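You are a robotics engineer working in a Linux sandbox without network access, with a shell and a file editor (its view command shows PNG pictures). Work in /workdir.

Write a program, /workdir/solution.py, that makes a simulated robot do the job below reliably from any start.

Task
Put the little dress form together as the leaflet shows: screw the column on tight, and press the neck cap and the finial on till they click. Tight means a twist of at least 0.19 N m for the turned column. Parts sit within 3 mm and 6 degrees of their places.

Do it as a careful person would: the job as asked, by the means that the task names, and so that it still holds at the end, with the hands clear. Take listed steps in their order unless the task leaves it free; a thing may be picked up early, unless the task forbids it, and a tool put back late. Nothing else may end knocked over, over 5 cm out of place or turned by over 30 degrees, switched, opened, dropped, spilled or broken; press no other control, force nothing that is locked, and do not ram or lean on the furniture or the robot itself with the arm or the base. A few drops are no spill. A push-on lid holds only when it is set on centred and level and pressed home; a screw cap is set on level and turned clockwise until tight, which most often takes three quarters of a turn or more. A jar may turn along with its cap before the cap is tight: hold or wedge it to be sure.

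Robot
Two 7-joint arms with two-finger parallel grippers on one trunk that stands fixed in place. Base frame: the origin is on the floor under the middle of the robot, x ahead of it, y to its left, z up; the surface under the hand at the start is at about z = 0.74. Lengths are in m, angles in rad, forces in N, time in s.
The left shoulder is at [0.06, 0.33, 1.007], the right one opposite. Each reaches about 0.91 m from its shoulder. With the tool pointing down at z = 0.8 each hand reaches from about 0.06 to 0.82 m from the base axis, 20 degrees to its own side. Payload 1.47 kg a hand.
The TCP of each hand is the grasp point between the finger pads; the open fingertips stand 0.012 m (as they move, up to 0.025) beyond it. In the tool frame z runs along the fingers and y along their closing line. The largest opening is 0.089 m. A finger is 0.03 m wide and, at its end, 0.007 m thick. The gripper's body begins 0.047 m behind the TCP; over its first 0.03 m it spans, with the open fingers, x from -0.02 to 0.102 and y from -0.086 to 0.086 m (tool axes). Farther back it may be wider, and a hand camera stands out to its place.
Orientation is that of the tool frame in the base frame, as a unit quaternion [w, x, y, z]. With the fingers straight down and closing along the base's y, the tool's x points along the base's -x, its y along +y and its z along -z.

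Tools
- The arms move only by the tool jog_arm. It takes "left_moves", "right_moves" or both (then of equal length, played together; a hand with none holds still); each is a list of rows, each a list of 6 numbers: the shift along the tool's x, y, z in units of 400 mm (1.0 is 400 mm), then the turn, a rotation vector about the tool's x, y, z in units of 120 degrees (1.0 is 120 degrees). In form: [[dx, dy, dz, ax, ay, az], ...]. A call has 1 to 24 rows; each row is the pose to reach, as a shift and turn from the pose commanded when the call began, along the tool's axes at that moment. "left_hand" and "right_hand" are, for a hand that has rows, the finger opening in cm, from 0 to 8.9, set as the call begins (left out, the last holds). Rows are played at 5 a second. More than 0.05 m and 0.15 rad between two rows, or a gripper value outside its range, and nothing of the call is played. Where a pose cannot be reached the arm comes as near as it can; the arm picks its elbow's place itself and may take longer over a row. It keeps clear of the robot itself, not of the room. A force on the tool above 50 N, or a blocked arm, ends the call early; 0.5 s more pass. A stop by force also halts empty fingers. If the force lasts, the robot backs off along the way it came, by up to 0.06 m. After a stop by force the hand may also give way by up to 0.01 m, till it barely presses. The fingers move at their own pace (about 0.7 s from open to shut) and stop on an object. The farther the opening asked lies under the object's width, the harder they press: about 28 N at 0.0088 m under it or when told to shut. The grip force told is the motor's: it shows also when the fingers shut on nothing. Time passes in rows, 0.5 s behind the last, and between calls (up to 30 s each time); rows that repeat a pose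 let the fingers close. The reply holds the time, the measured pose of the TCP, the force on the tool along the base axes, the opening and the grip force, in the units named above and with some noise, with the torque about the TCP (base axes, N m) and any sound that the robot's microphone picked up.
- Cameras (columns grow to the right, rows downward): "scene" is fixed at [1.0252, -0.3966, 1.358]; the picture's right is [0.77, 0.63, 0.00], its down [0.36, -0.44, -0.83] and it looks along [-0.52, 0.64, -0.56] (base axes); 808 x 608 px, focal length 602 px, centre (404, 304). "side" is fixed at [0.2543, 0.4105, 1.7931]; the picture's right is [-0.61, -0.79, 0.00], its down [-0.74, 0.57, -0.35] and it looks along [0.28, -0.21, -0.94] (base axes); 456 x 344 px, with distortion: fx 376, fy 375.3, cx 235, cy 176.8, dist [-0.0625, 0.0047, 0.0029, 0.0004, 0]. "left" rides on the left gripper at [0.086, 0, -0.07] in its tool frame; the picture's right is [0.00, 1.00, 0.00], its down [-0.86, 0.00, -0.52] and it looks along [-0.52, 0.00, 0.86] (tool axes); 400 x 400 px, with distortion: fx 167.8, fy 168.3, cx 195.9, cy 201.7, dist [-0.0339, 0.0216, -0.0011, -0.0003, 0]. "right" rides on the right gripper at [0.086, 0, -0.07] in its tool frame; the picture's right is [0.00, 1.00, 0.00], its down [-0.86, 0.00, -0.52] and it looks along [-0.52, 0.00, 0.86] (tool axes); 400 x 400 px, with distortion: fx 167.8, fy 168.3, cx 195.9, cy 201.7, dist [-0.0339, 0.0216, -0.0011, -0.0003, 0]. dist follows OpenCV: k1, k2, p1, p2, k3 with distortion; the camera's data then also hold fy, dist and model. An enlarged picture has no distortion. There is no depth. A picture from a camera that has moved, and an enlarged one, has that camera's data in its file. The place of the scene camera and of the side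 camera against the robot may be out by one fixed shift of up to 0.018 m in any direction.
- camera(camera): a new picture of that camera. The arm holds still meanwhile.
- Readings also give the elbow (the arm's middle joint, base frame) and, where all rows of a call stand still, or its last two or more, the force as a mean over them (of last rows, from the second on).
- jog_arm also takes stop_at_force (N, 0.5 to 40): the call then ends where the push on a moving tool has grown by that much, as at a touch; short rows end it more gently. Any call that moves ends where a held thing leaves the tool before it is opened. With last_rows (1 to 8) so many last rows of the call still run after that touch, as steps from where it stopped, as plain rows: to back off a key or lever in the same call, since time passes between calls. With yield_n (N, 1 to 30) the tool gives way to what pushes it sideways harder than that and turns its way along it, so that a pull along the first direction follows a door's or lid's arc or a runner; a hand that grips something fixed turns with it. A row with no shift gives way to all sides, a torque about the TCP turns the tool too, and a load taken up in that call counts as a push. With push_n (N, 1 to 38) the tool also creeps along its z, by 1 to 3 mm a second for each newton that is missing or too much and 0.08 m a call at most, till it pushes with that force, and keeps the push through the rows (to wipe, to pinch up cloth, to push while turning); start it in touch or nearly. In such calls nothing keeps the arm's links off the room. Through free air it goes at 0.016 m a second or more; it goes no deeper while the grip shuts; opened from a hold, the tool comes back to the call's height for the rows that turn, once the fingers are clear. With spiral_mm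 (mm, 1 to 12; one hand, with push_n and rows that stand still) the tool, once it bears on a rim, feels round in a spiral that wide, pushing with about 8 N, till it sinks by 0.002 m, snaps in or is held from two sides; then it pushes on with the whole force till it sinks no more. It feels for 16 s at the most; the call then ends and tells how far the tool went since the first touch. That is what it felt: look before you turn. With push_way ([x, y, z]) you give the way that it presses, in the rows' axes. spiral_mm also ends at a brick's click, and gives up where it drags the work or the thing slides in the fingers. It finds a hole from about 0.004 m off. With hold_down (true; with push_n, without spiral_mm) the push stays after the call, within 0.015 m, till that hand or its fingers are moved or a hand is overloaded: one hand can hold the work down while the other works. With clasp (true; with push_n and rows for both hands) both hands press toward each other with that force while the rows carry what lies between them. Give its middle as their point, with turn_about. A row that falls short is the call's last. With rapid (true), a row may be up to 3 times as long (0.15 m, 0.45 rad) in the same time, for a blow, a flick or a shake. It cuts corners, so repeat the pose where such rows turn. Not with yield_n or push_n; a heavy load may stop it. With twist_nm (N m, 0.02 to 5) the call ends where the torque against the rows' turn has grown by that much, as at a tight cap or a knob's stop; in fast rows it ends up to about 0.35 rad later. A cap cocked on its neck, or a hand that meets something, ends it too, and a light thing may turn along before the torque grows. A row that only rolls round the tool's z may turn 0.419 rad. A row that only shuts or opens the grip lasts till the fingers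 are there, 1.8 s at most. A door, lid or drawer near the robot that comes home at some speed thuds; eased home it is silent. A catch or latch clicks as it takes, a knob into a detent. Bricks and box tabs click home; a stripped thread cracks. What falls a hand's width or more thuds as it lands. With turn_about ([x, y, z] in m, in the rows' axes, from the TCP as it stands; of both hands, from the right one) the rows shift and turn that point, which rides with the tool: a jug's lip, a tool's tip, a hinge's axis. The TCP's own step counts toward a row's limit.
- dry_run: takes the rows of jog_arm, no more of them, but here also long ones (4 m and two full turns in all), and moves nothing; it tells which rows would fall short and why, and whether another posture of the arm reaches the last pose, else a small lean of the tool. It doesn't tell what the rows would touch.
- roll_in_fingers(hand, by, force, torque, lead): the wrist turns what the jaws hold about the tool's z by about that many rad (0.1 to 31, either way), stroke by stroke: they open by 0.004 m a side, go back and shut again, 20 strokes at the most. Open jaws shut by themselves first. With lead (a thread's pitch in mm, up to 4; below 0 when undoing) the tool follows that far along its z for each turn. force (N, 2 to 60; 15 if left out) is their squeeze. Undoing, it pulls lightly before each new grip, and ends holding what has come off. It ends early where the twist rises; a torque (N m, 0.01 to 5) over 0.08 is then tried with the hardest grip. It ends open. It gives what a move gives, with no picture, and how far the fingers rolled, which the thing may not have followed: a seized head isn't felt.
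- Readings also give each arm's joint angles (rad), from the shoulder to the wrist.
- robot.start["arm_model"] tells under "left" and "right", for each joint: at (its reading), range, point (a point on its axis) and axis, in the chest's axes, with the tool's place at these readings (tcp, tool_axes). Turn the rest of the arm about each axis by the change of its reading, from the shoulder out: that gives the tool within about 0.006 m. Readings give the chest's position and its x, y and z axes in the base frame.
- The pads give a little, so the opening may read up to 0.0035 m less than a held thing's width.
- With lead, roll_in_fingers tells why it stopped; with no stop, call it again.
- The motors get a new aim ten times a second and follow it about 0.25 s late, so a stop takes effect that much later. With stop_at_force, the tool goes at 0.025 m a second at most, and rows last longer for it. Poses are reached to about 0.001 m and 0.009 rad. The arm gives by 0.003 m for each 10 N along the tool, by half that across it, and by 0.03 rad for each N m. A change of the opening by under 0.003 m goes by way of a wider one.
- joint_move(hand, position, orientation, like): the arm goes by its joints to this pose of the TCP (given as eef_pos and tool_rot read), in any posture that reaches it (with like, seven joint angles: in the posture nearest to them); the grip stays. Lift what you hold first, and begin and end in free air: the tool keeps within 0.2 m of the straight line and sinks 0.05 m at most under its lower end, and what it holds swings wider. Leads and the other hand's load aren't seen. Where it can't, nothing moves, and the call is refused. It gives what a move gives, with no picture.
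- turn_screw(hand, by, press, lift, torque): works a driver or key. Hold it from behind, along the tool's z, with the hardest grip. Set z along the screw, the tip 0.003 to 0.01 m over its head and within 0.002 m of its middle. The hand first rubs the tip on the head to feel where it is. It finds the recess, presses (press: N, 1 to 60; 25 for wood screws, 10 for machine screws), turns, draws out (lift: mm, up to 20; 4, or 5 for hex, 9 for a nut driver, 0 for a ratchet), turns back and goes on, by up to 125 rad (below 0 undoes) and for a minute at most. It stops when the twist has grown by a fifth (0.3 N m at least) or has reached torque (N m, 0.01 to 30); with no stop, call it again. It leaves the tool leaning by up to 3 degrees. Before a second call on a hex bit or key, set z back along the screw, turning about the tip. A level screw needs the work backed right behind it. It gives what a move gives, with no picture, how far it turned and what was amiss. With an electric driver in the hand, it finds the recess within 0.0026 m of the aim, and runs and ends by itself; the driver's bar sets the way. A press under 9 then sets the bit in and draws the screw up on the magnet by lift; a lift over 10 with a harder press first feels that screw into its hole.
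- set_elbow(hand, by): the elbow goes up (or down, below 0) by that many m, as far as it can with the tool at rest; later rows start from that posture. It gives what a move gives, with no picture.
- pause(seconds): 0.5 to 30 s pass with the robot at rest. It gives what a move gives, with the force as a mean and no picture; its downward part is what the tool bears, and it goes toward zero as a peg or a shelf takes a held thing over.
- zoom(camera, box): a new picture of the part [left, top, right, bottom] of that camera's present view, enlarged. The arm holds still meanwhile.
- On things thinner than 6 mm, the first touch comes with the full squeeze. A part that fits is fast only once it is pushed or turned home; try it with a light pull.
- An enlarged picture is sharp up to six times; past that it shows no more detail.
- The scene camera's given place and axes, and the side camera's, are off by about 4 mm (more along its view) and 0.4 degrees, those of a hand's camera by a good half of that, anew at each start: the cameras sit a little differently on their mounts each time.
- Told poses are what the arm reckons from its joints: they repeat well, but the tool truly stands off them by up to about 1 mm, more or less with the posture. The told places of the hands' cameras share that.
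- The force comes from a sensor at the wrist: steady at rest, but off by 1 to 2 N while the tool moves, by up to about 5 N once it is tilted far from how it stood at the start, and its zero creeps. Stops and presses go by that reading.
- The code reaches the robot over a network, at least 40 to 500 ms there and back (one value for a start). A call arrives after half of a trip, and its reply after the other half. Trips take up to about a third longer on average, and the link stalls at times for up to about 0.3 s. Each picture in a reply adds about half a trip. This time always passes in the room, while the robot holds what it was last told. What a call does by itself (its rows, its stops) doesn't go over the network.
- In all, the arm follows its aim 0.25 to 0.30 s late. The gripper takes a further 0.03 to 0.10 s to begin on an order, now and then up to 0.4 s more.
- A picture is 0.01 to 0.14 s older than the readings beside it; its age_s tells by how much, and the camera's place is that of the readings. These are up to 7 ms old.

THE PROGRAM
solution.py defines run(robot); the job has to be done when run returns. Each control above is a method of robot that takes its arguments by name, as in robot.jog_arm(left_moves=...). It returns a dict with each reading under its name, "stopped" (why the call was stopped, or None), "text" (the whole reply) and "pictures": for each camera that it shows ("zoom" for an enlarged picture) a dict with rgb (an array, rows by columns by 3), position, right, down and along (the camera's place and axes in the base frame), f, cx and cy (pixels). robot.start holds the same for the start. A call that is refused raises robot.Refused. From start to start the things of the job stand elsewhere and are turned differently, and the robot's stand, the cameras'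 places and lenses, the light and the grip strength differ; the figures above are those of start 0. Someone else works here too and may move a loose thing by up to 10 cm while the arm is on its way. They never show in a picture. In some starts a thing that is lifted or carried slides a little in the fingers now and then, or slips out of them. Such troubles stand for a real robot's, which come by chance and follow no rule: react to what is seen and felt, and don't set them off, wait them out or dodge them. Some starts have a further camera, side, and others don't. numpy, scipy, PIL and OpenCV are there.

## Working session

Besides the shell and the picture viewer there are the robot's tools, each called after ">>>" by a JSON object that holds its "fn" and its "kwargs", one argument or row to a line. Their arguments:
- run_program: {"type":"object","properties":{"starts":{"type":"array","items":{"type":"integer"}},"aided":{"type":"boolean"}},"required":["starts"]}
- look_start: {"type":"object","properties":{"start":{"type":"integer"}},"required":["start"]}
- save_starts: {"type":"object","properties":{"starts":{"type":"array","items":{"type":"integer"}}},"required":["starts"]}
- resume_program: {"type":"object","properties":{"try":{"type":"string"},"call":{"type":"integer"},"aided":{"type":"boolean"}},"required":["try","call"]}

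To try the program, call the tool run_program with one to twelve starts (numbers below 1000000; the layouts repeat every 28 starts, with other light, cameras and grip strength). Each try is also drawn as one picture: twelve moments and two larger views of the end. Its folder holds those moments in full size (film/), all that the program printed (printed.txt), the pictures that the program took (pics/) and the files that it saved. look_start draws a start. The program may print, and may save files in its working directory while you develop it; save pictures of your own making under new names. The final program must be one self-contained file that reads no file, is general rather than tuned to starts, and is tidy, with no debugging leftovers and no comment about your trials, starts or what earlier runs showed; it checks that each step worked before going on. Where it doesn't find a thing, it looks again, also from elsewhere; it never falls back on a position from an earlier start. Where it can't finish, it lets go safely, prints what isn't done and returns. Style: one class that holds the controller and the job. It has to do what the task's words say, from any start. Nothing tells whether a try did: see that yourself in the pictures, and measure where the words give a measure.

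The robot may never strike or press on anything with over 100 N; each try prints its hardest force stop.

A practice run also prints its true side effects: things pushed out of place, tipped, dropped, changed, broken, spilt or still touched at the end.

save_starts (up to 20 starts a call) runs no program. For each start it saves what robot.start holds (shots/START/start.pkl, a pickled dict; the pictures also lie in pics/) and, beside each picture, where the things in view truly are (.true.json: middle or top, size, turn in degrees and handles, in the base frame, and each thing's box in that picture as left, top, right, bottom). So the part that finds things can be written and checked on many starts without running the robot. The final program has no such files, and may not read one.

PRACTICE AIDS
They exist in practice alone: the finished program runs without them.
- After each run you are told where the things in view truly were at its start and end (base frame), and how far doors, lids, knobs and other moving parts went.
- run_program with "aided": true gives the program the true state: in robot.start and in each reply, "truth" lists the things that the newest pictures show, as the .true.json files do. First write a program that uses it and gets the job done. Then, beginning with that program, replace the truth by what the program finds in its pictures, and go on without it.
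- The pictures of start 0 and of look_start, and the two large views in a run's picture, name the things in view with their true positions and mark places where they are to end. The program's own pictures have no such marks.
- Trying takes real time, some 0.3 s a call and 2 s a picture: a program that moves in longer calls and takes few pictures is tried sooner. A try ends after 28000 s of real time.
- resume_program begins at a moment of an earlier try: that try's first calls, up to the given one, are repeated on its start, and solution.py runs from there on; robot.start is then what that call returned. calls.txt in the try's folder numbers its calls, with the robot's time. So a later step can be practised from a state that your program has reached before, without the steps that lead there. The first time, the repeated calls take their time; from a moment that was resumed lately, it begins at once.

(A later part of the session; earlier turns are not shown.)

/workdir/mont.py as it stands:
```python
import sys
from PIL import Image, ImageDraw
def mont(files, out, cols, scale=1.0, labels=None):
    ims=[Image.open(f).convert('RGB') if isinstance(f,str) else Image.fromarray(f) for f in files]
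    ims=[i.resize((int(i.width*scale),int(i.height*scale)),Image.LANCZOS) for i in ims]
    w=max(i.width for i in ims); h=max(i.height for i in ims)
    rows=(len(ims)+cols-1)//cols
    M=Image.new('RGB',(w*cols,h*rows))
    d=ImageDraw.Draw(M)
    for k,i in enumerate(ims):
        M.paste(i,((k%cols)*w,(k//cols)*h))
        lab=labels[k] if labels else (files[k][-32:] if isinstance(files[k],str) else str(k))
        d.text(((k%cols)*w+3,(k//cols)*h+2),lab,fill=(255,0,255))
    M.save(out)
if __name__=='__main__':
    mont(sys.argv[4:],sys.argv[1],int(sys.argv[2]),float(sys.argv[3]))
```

View /workdir/tmp/m.png

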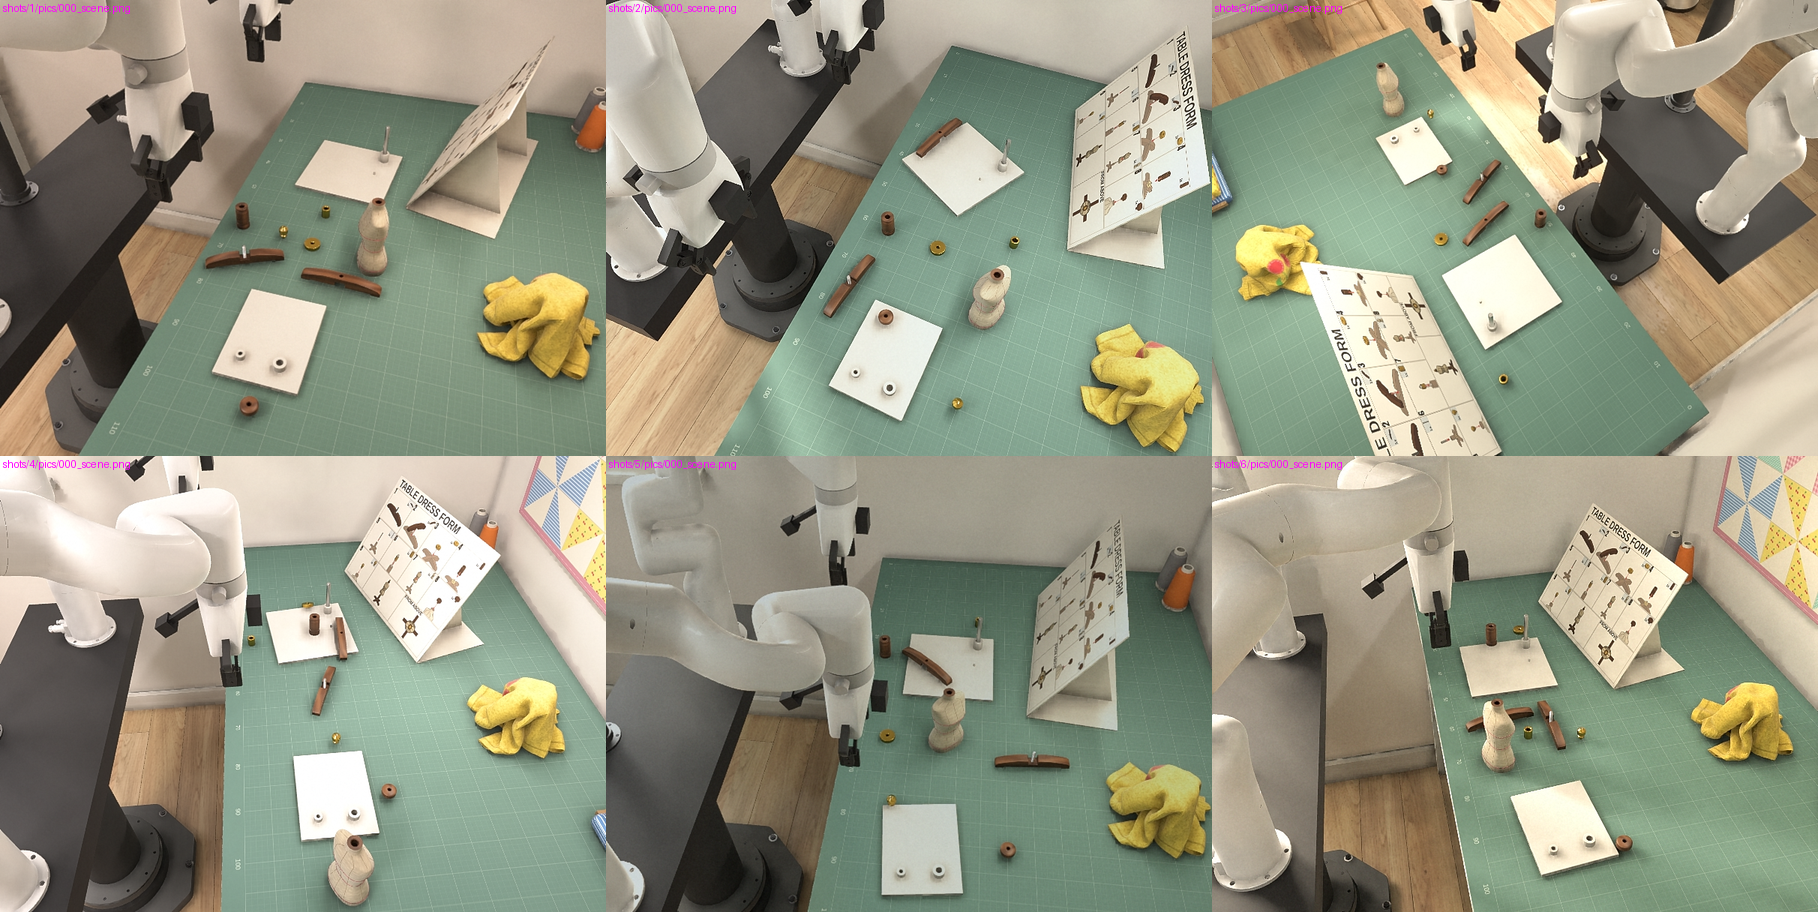

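View /workdir/tmp/m2.png

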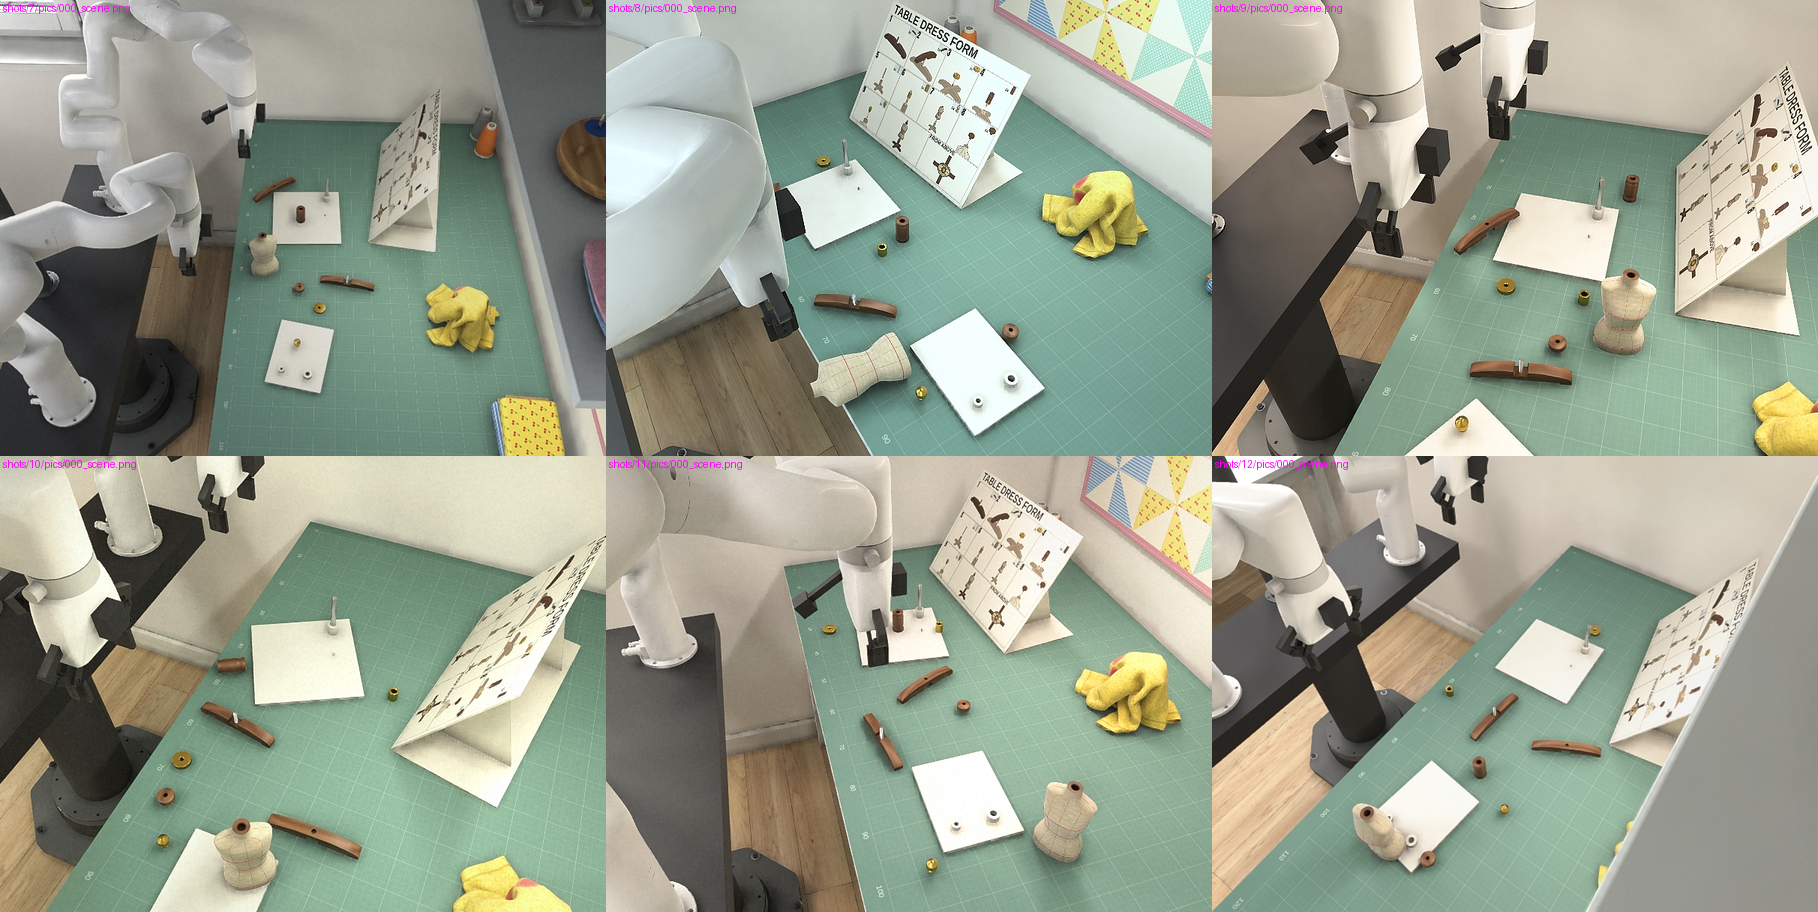

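```bash
cd /workdir; cat > tab.py <<'EOF'
import json,glob,pickle,sys
for s in map(int,sys.argv[1:]):
    T={}
    for f in glob.glob(f'shots/{s}/pics/*.true.json'):
        for t in json.load(open(f))['things']: T[t['name']]=t
    st=pickle.load(open(f'shots/{s}/start.pkl','rb'))
    print('==',s,list(st['pictures']),st['left_eef_pos'],st['right_eef_pos'],st['chest position'], st['pictures']['scene']['position'], st['pictures']['right']['f'], st['pictures']['right']['rgb'].shape)
    print('   '+' | '.join(f"{n.split()[-1] if 'foot' not in n and 'board' not in n else n.split()[0]+n.split()[-1][0]} {t['centre'][0]:.3f} {t['centre'][1]:.3f} {t['foot_top_z'][0]:.3f} y{t['yaw']:.0f}"+(f" T{t['tilt']}" if t['tilt'] else '') for n,t in T.items()))
EOF
python3 tab.py $(seq 0 13)
```

```text
== 0 ['scene', 'right', 'left', 'side'] [0.2125, 0.5804, 1.0877] [0.4624, -0.0213, 1.0293] [-0.0002, 0.0002, 1.007] [ 1.0252 -0.3966  1.358 ] 167.8 (400, 400, 3)
   studdedf 0.681 0.013 0.740 y43 | crossf 0.438 0.033 0.740 y-139 | rosette 0.650 0.372 0.737 y-21 T26 | pole 0.609 0.341 0.748 y-92 | sleeve 0.473 0.124 0.740 y74 | torso 0.596 -0.116 0.748 y106 | column 0.487 0.436 0.740 y79 | cap 0.717 -0.109 0.740 y-139 | finial 0.526 0.024 0.740 y125 | torsob 0.538 -0.186 0.740 y-106 | standb 0.544 0.277 0.740 y-92
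== 1 ['scene', 'right', 'left', 'side'] [0.4227, 0.1879, 1.0684] [0.4222, -0.1896, 1.0389] [0.0001, -0.0002, 1.0071] [ 0.7358 -0.7205  1.4615] 167.8 (400, 400, 3)
   studdedf 0.452 -0.054 0.740 y25 | crossf 0.642 -0.062 0.740 y177 | rosette 0.565 0.023 0.740 y-131 | pole 0.654 0.347 0.748 y-96 | sleeve 0.568 0.120 0.740 y-89 | torso 0.684 0.011 0.740 y-76 | column 0.411 0.043 0.740 y62 | cap 0.567 -0.346 0.740 y-97 | finial 0.503 0.030 0.740 y28 | torsob 0.559 -0.213 0.740 y-91 | standb 0.586 0.288 0.740 y-96
== 2 ['scene', 'right', 'left', 'side'] [0.3897, 0.0354, 1.0537] [0.3916, -0.3629, 1.0537] [-0.0001, -0.0, 1.0071] [ 0.7555 -0.5806  1.5936] 167.8 (400, 400, 3)
   studdedf 0.481 -0.235 0.740 y-100 | crossf 0.507 0.195 0.748 y-110 | rosette 0.609 -0.090 0.740 y-138 | pole 0.671 0.163 0.748 y-121 | sleeve 0.751 -0.022 0.740 y-35 | torso 0.742 -0.186 0.740 y-106 | column 0.497 -0.087 0.740 y-85 | cap 0.576 -0.276 0.748 y98 | finial 0.749 -0.372 0.740 y136 | torsob 0.606 -0.338 0.740 y-92 | standb 0.584 0.137 0.740 y-121
== 3 ['scene', 'right', 'left', 'side'] [0.4404, 0.1431, 1.0482] [0.4611, -0.2343, 1.0118] [0.0001, 0.0, 1.0069] [0.7967 0.5116 1.6983] 167.8 (400, 400, 3)
   studdedf 0.516 -0.068 0.740 y25 | crossf 0.570 0.042 0.740 y-164 | rosette 0.684 0.021 0.740 y-63 | pole 0.691 0.271 0.748 y-90 | sleeve 0.729 0.378 0.740 y-128 | torso 0.595 -0.424 0.740 y-117 | column 0.457 0.112 0.740 y57 | cap 0.589 -0.150 0.740 y119 | finial 0.526 -0.332 0.740 y99 | torsob 0.620 -0.255 0.740 y-90 | standb 0.628 0.206 0.740 y-90
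== 4 ['scene', 'right', 'left', 'side'] [0.3818, 0.2609, 1.0924] [0.4547, -0.0855, 0.9975] [-0.0001, 0.0, 1.007] [ 0.5299 -0.6912  1.5558] 167.8 (400, 400, 3)
   studdedf 0.636 0.062 0.740 y68 | crossf 0.698 0.229 0.744 y86 T2 | rosette 0.629 0.374 0.737 y-51 T25 | pole 0.679 0.341 0.748 y-84 | sleeve 0.474 0.241 0.740 y88 | torso 0.622 -0.374 0.740 y116 | column 0.634 0.261 0.748 y-168 | cap 0.723 -0.217 0.740 y-40 | finial 0.641 -0.086 0.740 y-80 | torsob 0.620 -0.205 0.740 y-90 | standb 0.624 0.268 0.740 y-84
== 5 ['scene', 'right', 'left', 'side'] [0.4041, 0.2254, 1.0591] [0.4785, -0.1345, 0.9897] [0.0001, -0.0001, 1.0071] [ 0.6312 -0.7661  1.7712] 167.8 (400, 400, 3)
   studdedf 0.801 0.021 0.740 y-176 | crossf 0.568 0.271 0.748 y-41 | rosette 0.501 0.063 0.740 y75 | pole 0.684 0.350 0.748 y-90 | sleeve 0.685 0.437 0.740 y72 | torso 0.625 0.067 0.740 y44 | column 0.466 0.313 0.740 y106 | cap 0.749 -0.184 0.740 y-88 | finial 0.529 -0.102 0.740 y172 | torsob 0.592 -0.188 0.740 y-84 | standb 0.622 0.284 0.740 y-90
== 6 ['scene', 'right', 'left', 'side'] [0.4398, 0.1445, 1.0087] [0.4182, -0.1979, 1.0846] [0.0, 0.0, 1.0069] [ 0.3468 -1.0587  1.633 ] 167.8 (400, 400, 3)
   studdedf 0.645 -0.113 0.740 y-88 | crossf 0.543 -0.075 0.740 y-172 | rosette 0.662 0.258 0.740 y165 | pole 0.660 0.177 0.748 y-91 | sleeve 0.590 -0.135 0.740 y75 | torso 0.517 -0.187 0.740 y108 | column 0.579 0.210 0.748 y-125 | cap 0.685 -0.448 0.740 y0 | finial 0.696 -0.166 0.740 y136 | standb 0.597 0.112 0.740 y-91 | torsob 0.595 -0.378 0.740 y-86
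== 7 ['scene', 'right', 'left', 'side'] [0.4517, 0.2847, 1.0297] [0.3725, -0.1212, 1.0756] [-0.0, 0.0001, 1.007] [ 0.6312 -0.9359  2.1743] 167.8 (400, 400, 3)
   studdedf 0.734 0.031 0.740 y-9 | crossf 0.513 0.373 0.740 y38 | rosette 0.659 -0.049 0.740 y-63 | pole 0.674 0.333 0.748 y-88 | sleeve 0.459 0.150 0.740 y82 | torso 0.503 0.080 0.740 y-158 | column 0.598 0.252 0.748 y89 | cap 0.603 0.008 0.740 y-19 | finial 0.603 -0.166 0.748 y-39 | standb 0.615 0.265 0.740 y-88 | torsob 0.612 -0.190 0.740 y-101
== 8 ['scene', 'right', 'left', 'side'] [0.4443, 0.1282, 1.013] [0.4017, -0.2295, 1.0597] [-0.0, 0.0001, 1.0071] [ 0.3645 -0.5793  1.5091] 167.8 (400, 400, 3)
   studdedf 0.562 -0.095 0.740 y137 | crossf 0.544 0.204 0.740 y73 T3 | rosette 0.695 0.299 0.740 y-171 | pole 0.722 0.231 0.748 y-90 | sleeve 0.669 -0.011 0.740 y42 | torso 0.500 -0.221 0.734 y-97 T87 | column 0.723 0.003 0.740 y-173 | cap 0.757 -0.289 0.740 y92 | finial 0.567 -0.300 0.740 y69 | standb 0.660 0.165 0.740 y-90 | torsob 0.670 -0.305 0.740 y-90
== 9 ['scene', 'right', 'left', 'side'] [0.4744, 0.1274, 1.0074] [0.4329, -0.1639, 1.0301] [-0.0001, -0.0001, 1.0071] [ 0.6826 -0.6109  1.4436] 167.8 (400, 400, 3)
   studdedf 0.569 -0.149 0.740 y10 | crossf 0.429 0.135 0.740 y58 T3 | rosette 0.500 0.013 0.740 y-104 | pole 0.622 0.231 0.748 y-90 | sleeve 0.633 0.017 0.740 y-50 | torso 0.698 -0.047 0.740 y4 | column 0.675 0.314 0.740 y155 | cap 0.610 -0.088 0.740 y-82 | finial 0.516 -0.257 0.748 y180 | standb 0.560 0.165 0.740 y-90 | torsob 0.531 -0.318 0.740 y-121 | leaflet 0.868 0.242 0.740 y-87
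== 10 ['scene', 'right', 'left', 'side'] [0.4316, 0.1662, 1.0286] [0.4223, -0.1894, 1.0136] [-0.0001, 0.0, 1.0069] [ 0.8511 -0.5418  1.5795] 167.8 (400, 400, 3)
   studdedf 0.519 -0.050 0.740 y-9 | crossf 0.723 -0.191 0.740 y-179 | rosette 0.466 -0.151 0.740 y88 | pole 0.595 0.223 0.748 y-62 | sleeve 0.754 0.116 0.740 y-4 | torso 0.657 -0.277 0.748 y-142 | column 0.452 0.064 0.737 y-61 T90 | cap 0.482 -0.224 0.740 y151 | finial 0.519 -0.291 0.740 y60 | standb 0.571 0.136 0.740 y-62 | torsob 0.621 -0.338 0.740 y-89
== 11 ['scene', 'right', 'left', 'side'] [0.3994, 0.2339, 1.0935] [0.4503, -0.1065, 1.0076] [-0.0001, -0.0, 1.0068] [ 0.3309 -0.7509  1.4971] 167.8 (400, 400, 3)
   studdedf 0.465 -0.085 0.740 y100 | crossf 0.595 0.044 0.740 y25 | rosette 0.432 0.303 0.740 y43 | pole 0.658 0.290 0.748 y-97 | sleeve 0.685 0.217 0.748 y-136 | torso 0.681 -0.378 0.740 y-54 | column 0.591 0.251 0.748 y-42 | cap 0.646 -0.049 0.740 y51 | finial 0.472 -0.366 0.740 y-134 | torsob 0.570 -0.255 0.740 y-90 | standb 0.589 0.231 0.740 y-97
== 12 ['scene', 'right', 'left', 'side'] [0.4061, 0.2224, 1.0737] [0.4267, -0.1798, 1.0205] [0.0001, -0.0001, 1.0071] [ 0.9807 -0.4559  1.6098] 167.8 (400, 400, 3)
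   studdedf 0.636 -0.002 0.740 y-95 | crossf 0.813 0.016 0.740 y27 | rosette 0.696 0.364 0.740 y-70 | pole 0.711 0.283 0.748 y-88 | sleeve 0.510 -0.008 0.740 y-51 | torso 0.634 -0.350 0.748 y1 | column 0.691 -0.132 0.740 y95 | cap 0.720 -0.330 0.740 y-138 | finial 0.783 -0.174 0.740 y80 | torsob 0.649 -0.267 0.740 y-97 | standb 0.651 0.216 0.740 y-88
== 13 ['scene', 'right', 'left', 'side'] [0.5567, 0.3407, 1.0067] [0.3801, -0.0962, 1.0856] [0.0002, 0.0, 1.0068] [ 0.8868 -0.4792  1.4624] 167.8 (400, 400, 3)
   studdedf 0.546 0.113 0.740 y-48 | crossf 0.700 0.417 0.740 y-89 | rosette 0.724 0.147 0.740 y142 | pole 0.633 0.387 0.748 y-90 | sleeve 0.663 0.054 0.740 y-73 | torso 0.661 -0.088 0.748 y92 | column 0.479 0.451 0.740 y-1 | cap 0.755 -0.080 0.740 y5 | finial 0.603 -0.148 0.748 y80 | standb 0.570 0.321 0.740 y-90 | leaflet 0.920 0.403 0.740 y-107 | torsob 0.626 -0.154 0.740 y-92
```

```bash
cd /workdir; cat > solution.py <<'EOF'
import numpy as np
def run(robot):
    for cam, box in [('scene', [320, 0, 580, 290]), ('scene', [350, 20, 470, 130]), ('scene', [440, 60, 570, 170]), ('scene', [320, 90, 450, 200]), ('scene', [420, 130, 540, 230]),('scene', [320, 140, 440, 240]), ('scene', [390, 180, 510, 280]),
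       ('scene', [265, 375, 400, 440]), ('scene', [265, 430, 420, 550]), ('scene', [270, 170, 370, 260]), ('scene', [340, 275, 440, 350]), ('scene', [480, 420, 580, 560]), ('scene', [390, 490, 460, 550])]:
        r = robot.zoom(camera=cam, box=box)
        print(r['text'])
EOF
```

```text
(no output)
```

>>> {"fn": "run_program", "kwargs": {
  "starts": [8]
}}

```text
start 8: the program ran to its end; ended at 3 s after 13 calls; force stops 0; side effects: none; picture: runs/003_start8/film.png
truly, at the start (base frame, m): studded foot middle [0.562, -0.095, 0.761], turned 137.0 degrees; cross foot middle [0.544, 0.204, 0.756], turned 73.0 degrees; brass rosette middle [0.695, 0.299, 0.744], turned -171.0 degrees; steel pole middle [0.722, 0.231, 0.794], turned -90.0 degrees; brass sleeve middle [0.669, -0.011, 0.751], turned 42.0 degrees; linen torso middle [0.5, -0.221, 0.769], turned -97.0 degrees; turned column middle [0.723, 0.003, 0.766], turned -173.0 degrees; neck cap middle [0.757, -0.289, 0.75], turned 92.0 degrees; brass finial middle [0.567, -0.3, 0.755], turned 69.0 degrees; stand parts board middle [0.66, 0.165, 0.755], turned -90.0 degrees; torso board middle [0.67, -0.305, 0.75], turned -90.0 degrees
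truly, at the end (base frame, m): studded foot middle [0.562, -0.095, 0.761], turned 137.0 degrees; cross foot middle [0.544, 0.204, 0.756], turned 73.0 degrees; brass rosette middle [0.695, 0.299, 0.744], turned -171.0 degrees; steel pole middle [0.722, 0.231, 0.794], turned -90.0 degrees; brass sleeve middle [0.669, -0.011, 0.751], turned 42.0 degrees; linen torso middle [0.5, -0.221, 0.769], turned -97.0 degrees; turned column middle [0.723, 0.003, 0.766], turned -173.0 degrees; neck cap middle [0.757, -0.289, 0.75], turned 92.0 degrees; brass finial middle [0.567, -0.3, 0.755], turned 69.0 degrees; stand parts board middle [0.66, 0.165, 0.755], turned -90.0 degrees; torso board middle [0.67, -0.305, 0.75], turned -90.0 degrees
2.10 times; it has an f, cx and cy of its own
5.53 times; it has an f, cx and cy of its own
5.53 times; it has an f, cx and cy of its own
5.53 times; it has an f, cx and cy of its own
6.08 times; it has an f, cx and cy of its own
6.08 times; it has an f, cx and cy of its own
6.08 times; it has an f, cx and cy of its own
5.99 times; it has an f, cx and cy of its own
5.07 times; it has an f, cx and cy of its own
6.76 times; it has an f, cx and cy of its own
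8.08 times; it has an f, cx and cy of its own
4.34 times; it has an f, cx and cy of its own
10.13 times; it has an f, cx and cy of its own
```

```bash
cd /workdir; python3 mont.py tmp/m.png 2 1.0 runs/003_start8/pics/00{2,3,4,5}_zoom.png;  python3 mont.py tmp/m2.png 2 1.0 runs/003_start8/pics/00{1,6,7}_zoom.png; python3 mont.py tmp/m3.png 3 0.8 runs/003_start8/pics/0{08,09,10,11,12,13}_zoom.png
```

```text
(no output)
```

View /workdir/tmp/m.png

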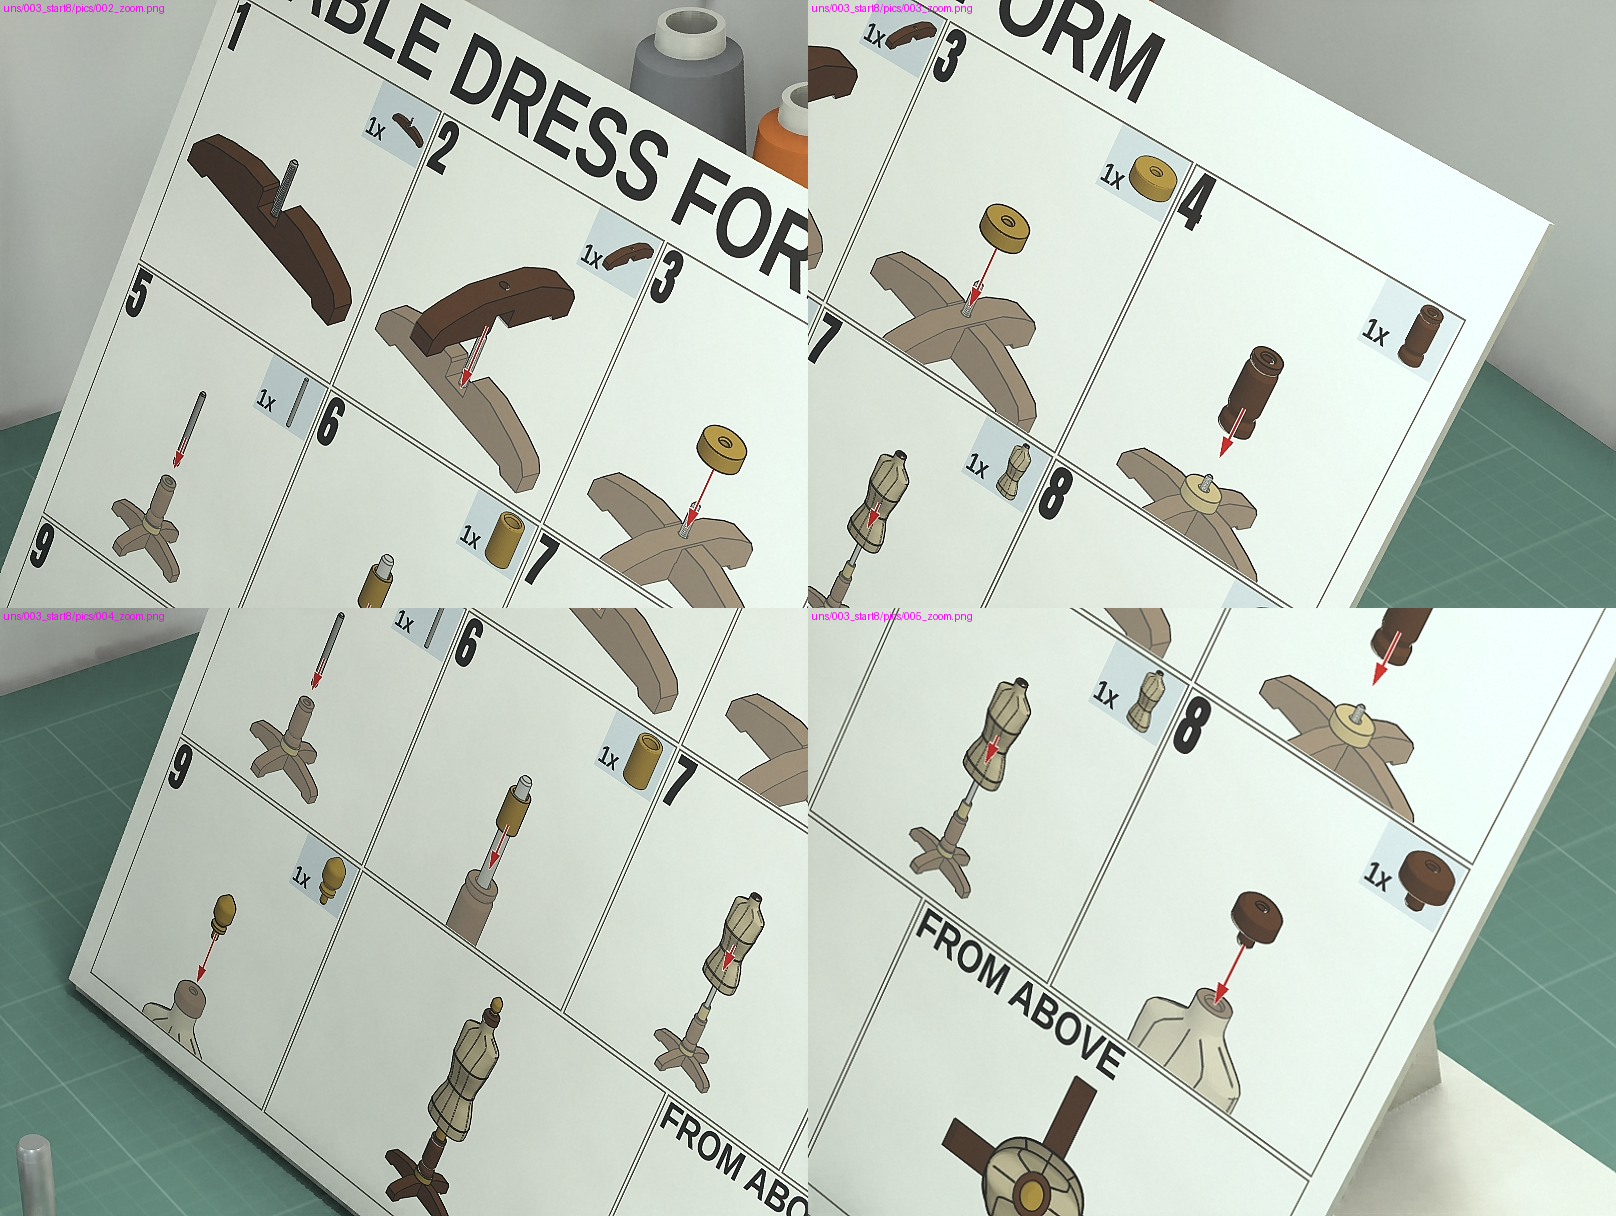

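View /workdir/tmp/m2.png

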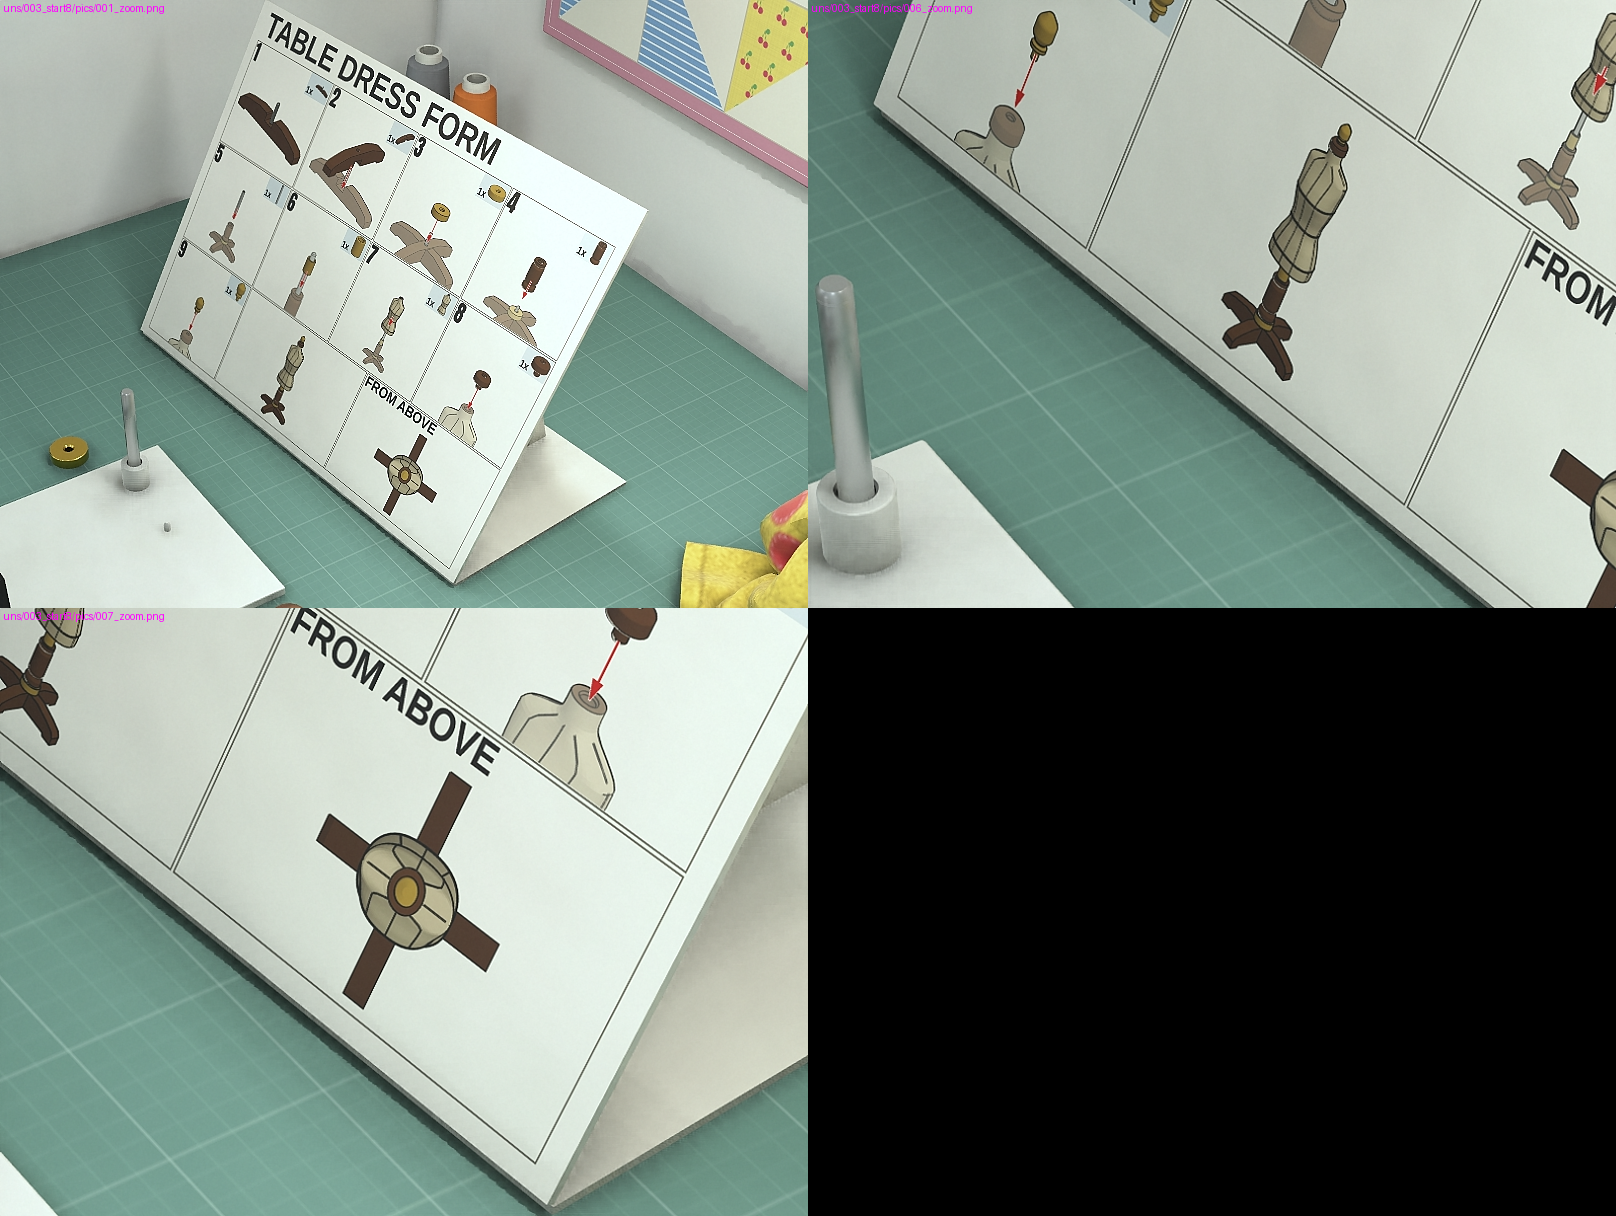

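View /workdir/tmp/m3.png

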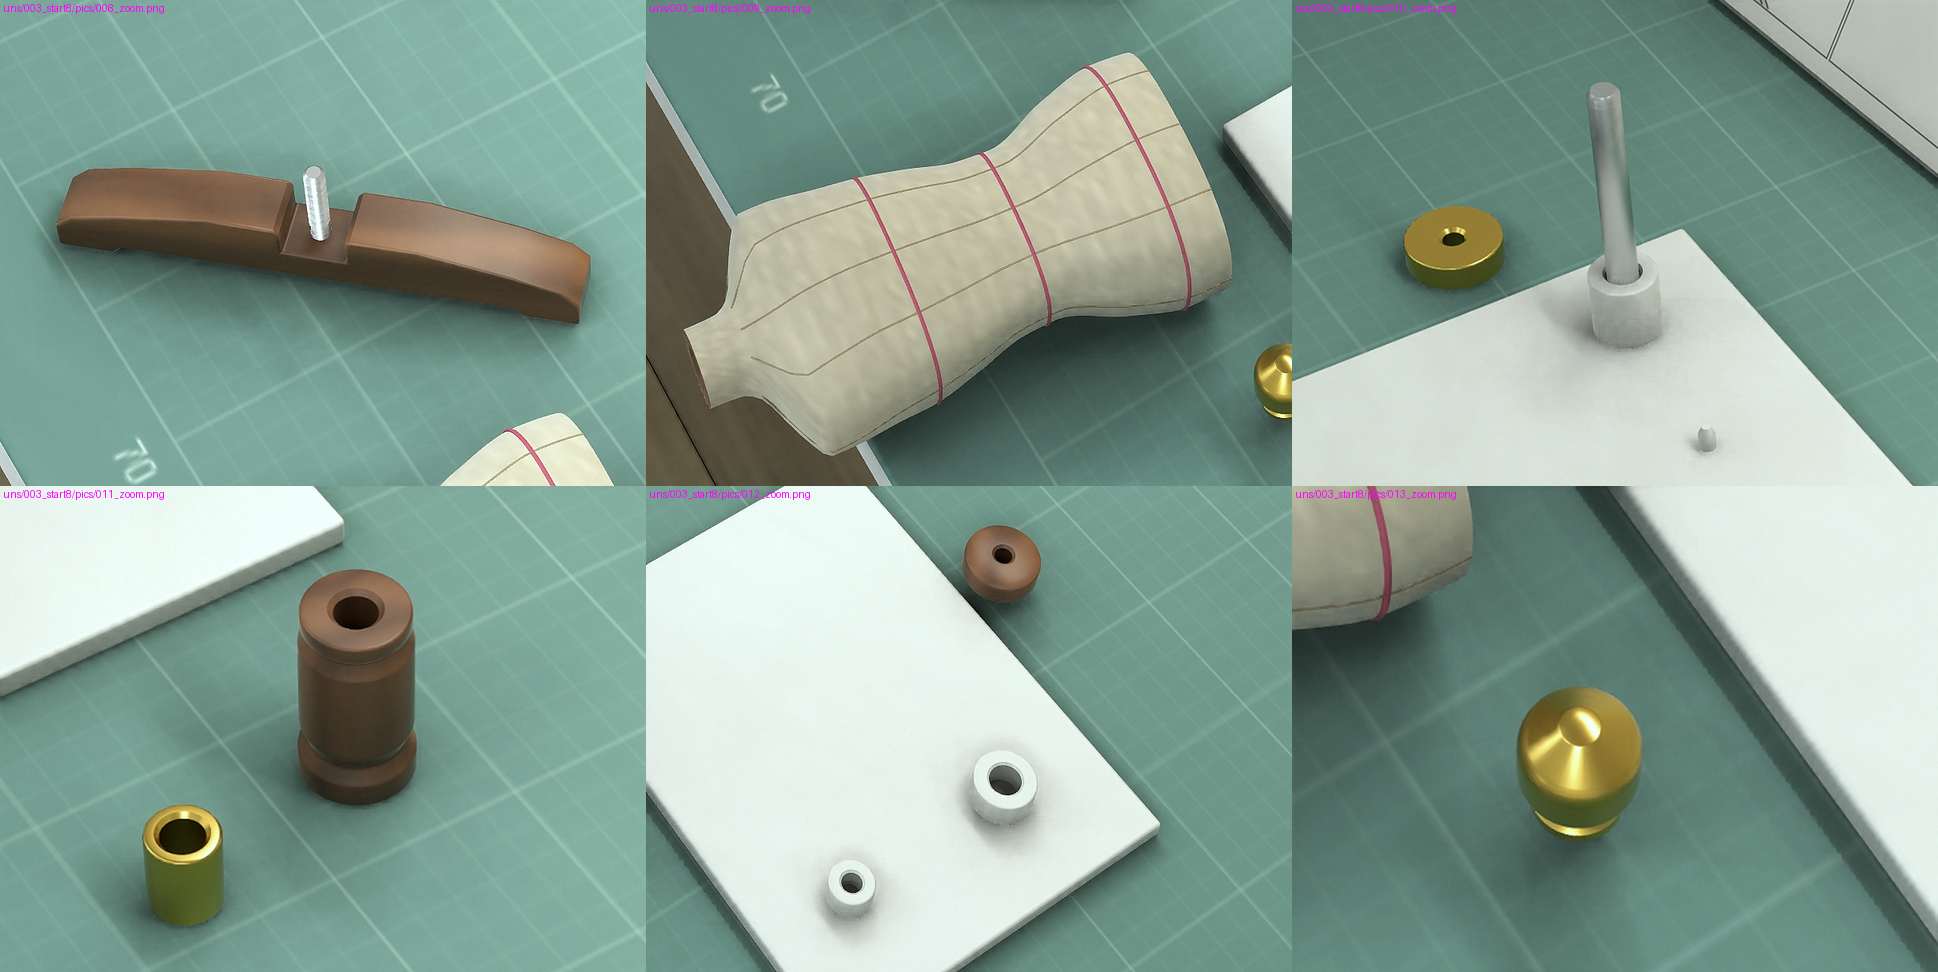

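```bash
cd /workdir; cat > solution.py <<'EOF'
import numpy as np, time, os, sys
def run(robot):
    print(os.getcwd(), os.listdir('.'), os.path.exists('/workdir/mont.py'), sys.version)
    def T(name, **k):
        t=time.time()
        try:
            r=getattr(robot,name)(**k)
        except robot.Refused as e:
            print(name,'REFUSED',e); return None
        print('---',name,{a:b for a,b in k.items() if 'moves' not in a},round(time.time()-t,2),'s', list(r.get('pictures',{})), [a for a in r if a not in robot.start])
        print(r['text'])
        return r
    r=T('jog_arm', right_moves=[[0,0,0.05,0,0,0],[0,0,0.1,0,0,0]])
    r=T('jog_arm', right_moves=[[0,0,0,0,0,0]], right_hand=3.0)
    r=T('dry_run', right_moves=[[-1.5,0,0,0,0,0]])
    print({k:v for k,v in r.items() if k!='text'})
    r=T('dry_run', right_moves=[[-0.1,0,0,0,0,0]])
    r=T('joint_move', hand='right', position=[0.5,-0.1,1.05], orientation=[0,0,1,0])
    r=T('camera', camera='right')
    r=T('zoom', camera='right', box=[100,100,300,300])
    r=T('pause', seconds=0.5)
    r=T('joint_move', hand='right', position=[0.5,-0.1,1.05], orientation=[0,1,0,0])
    r=T('joint_move', hand='right', position=[1.5,-0.1,1.05], orientation=[0,1,0,0])
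    r=T('camera', camera='scene')
EOF
```

```text
(no output)
```

>>> {"fn": "run_program", "kwargs": {
  "starts": [1]
}}

```text
start 1: the program ran to its end; ended at 11 s after 11 calls; force stops 0; side effects: none; picture: runs/004_start1/film.png
truly, at the start (base frame, m): studded foot middle [0.452, -0.054, 0.761], turned 25.0 degrees; cross foot middle [0.642, -0.062, 0.751], turned 177.0 degrees; brass rosette middle [0.565, 0.023, 0.744], turned -131.0 degrees; steel pole middle [0.654, 0.347, 0.794], turned -96.0 degrees; brass sleeve middle [0.568, 0.12, 0.751], turned -89.0 degrees; linen torso middle [0.684, 0.011, 0.815], turned -76.0 degrees; turned column middle [0.411, 0.043, 0.766], turned 62.0 degrees; neck cap middle [0.567, -0.346, 0.75], turned -97.0 degrees; brass finial middle [0.503, 0.03, 0.755], turned 28.0 degrees; torso board middle [0.559, -0.213, 0.75], turned -91.0 degrees; stand parts board middle [0.586, 0.288, 0.755], turned -96.0 degrees
truly, at the end (base frame, m): studded foot middle [0.452, -0.054, 0.761], turned 25.0 degrees; cross foot middle [0.642, -0.062, 0.751], turned 177.0 degrees; brass rosette middle [0.565, 0.023, 0.744], turned -131.0 degrees; steel pole middle [0.654, 0.347, 0.794], turned -96.0 degrees; brass sleeve middle [0.568, 0.12, 0.751], turned -89.0 degrees; linen torso middle [0.684, 0.011, 0.815], turned -76.0 degrees; turned column middle [0.411, 0.043, 0.766], turned 62.0 degrees; neck cap middle [0.567, -0.346, 0.75], turned -97.0 degrees; brass finial middle [0.503, 0.03, 0.755], turned 28.0 degrees; torso board middle [0.559, -0.213, 0.75], turned -91.0 degrees; stand parts board middle [0.586, 0.288, 0.755], turned -96.0 degrees
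499]
right_tool_rot: [0.0, -0.002, 1.0, -0.003]
right_wrist_force: [-0.2, 0.2, -0.4]
right_wrist_torque: [-0.01, -0.03, -0.01]
right_grip_width: 0.0297
right_finger_force: 0.1
right_joint angles: [0.822, 0.066, -0.351, 1.728, 0.019, 1.353, -2.677]
right_elbow: [0.12, -0.2919, 1.296]
chest position: [0.0002, -0.0001, 1.0071]
chest axes: [[1.0, 0.0001, 0.0], [-0.0001, 1.0, -0.0001], [0.0, 0.0001, 1.0]]
--- camera {'camera': 'right'} 1.08 s ['right'] ['taken']
taken
--- zoom {'camera': 'right', 'box': [100, 100, 300, 300]} 1.06 s ['zoom'] ['1.97 times; it has an f, cx and cy of its own']
1.97 times; it has an f, cx and cy of its own
--- pause {'seconds': 0.5} 0.95 s [] ['left_mean force', 'right_mean force']
t: 5.8
left_eef_pos: [0.4227, 0.188, 1.0684]
left_tool_rot: [0.0, -0.001, 1.0, 0.001]
left_wrist_force: [0.1, -0.2, -0.1]
left_mean force: [0.21, -0.1, -0.09]
left_wrist_torque: [0.03, 0.03, 0.01]
left_grip_width: 0.0888
left_finger_force: 0.1
left_joint angles: [1.265, -0.429, -0.721, 2.049, -0.281, 1.431, -2.506]
left_elbow: [0.0669, 0.422, 1.2899]
right_eef_pos: [0.5005, -0.1001, 1.0505]
right_tool_rot: [-0.001, 0.0, 1.0, 0.001]
right_wrist_force: [-0.2, -0.3, 0.2]
right_mean force: [-0.28, -0.15, 0.17]
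right_wrist_torque: [0.04, -0.04, -0.01]
right_grip_width: 0.0297
right_finger_force: 0.0
right_joint angles: [0.82, 0.063, -0.353, 1.731, 0.024, 1.351, -2.679]
right_elbow: [0.1189, -0.2932, 1.296]
chest position: [0.0001, -0.0002, 1.0071]
chest axes: [[1.0, 0.0, 0.0], [0.0, 1.0, 0.0], [0.0, 0.0, 1.0]]
--- joint_move {'hand': 'right', 'position': [0.5, -0.1, 1.05], 'orientation': [0, 1, 0, 0]} 4.55 s [] []
t: 10.2
left_eef_pos: [0.4227, 0.1879, 1.0684]
left_tool_rot: [0.0, -0.001, 1.0, 0.001]
left_wrist_force: [0.1, -0.2, -0.3]
left_wrist_torque: [0.02, 0.02, 0.01]
left_grip_width: 0.0888
left_finger_force: 0.1
left_joint angles: [1.265, -0.429, -0.719, 2.049, -0.281, 1.431, -2.506]
left_elbow: [0.0669, 0.422, 1.2899]
right_eef_pos: [0.5001, -0.1002, 1.0503]
right_tool_rot: [-0.001, 1.0, -0.002, 0.0]
right_wrist_force: [-0.5, 0.2, 0.2]
right_wrist_torque: [-0.02, -0.08, 0.0]
right_grip_width: 0.0297
right_finger_force: 0.0
right_joint angles: [0.817, 0.061, -0.347, 1.735, 0.023, 1.351, 0.468]
right_elbow: [0.1189, -0.2932, 1.296]
chest position: [0.0001, -0.0002, 1.0071]
chest axes: [[1.0, 0.0, 0.0], [0.0, 1.0, 0.0], [0.0, 0.0, 1.0]]
joint_move REFUSED it found no way there; nothing moved
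--- camera {'camera': 'scene'} 1.36 s ['scene'] ['taken']
taken
```

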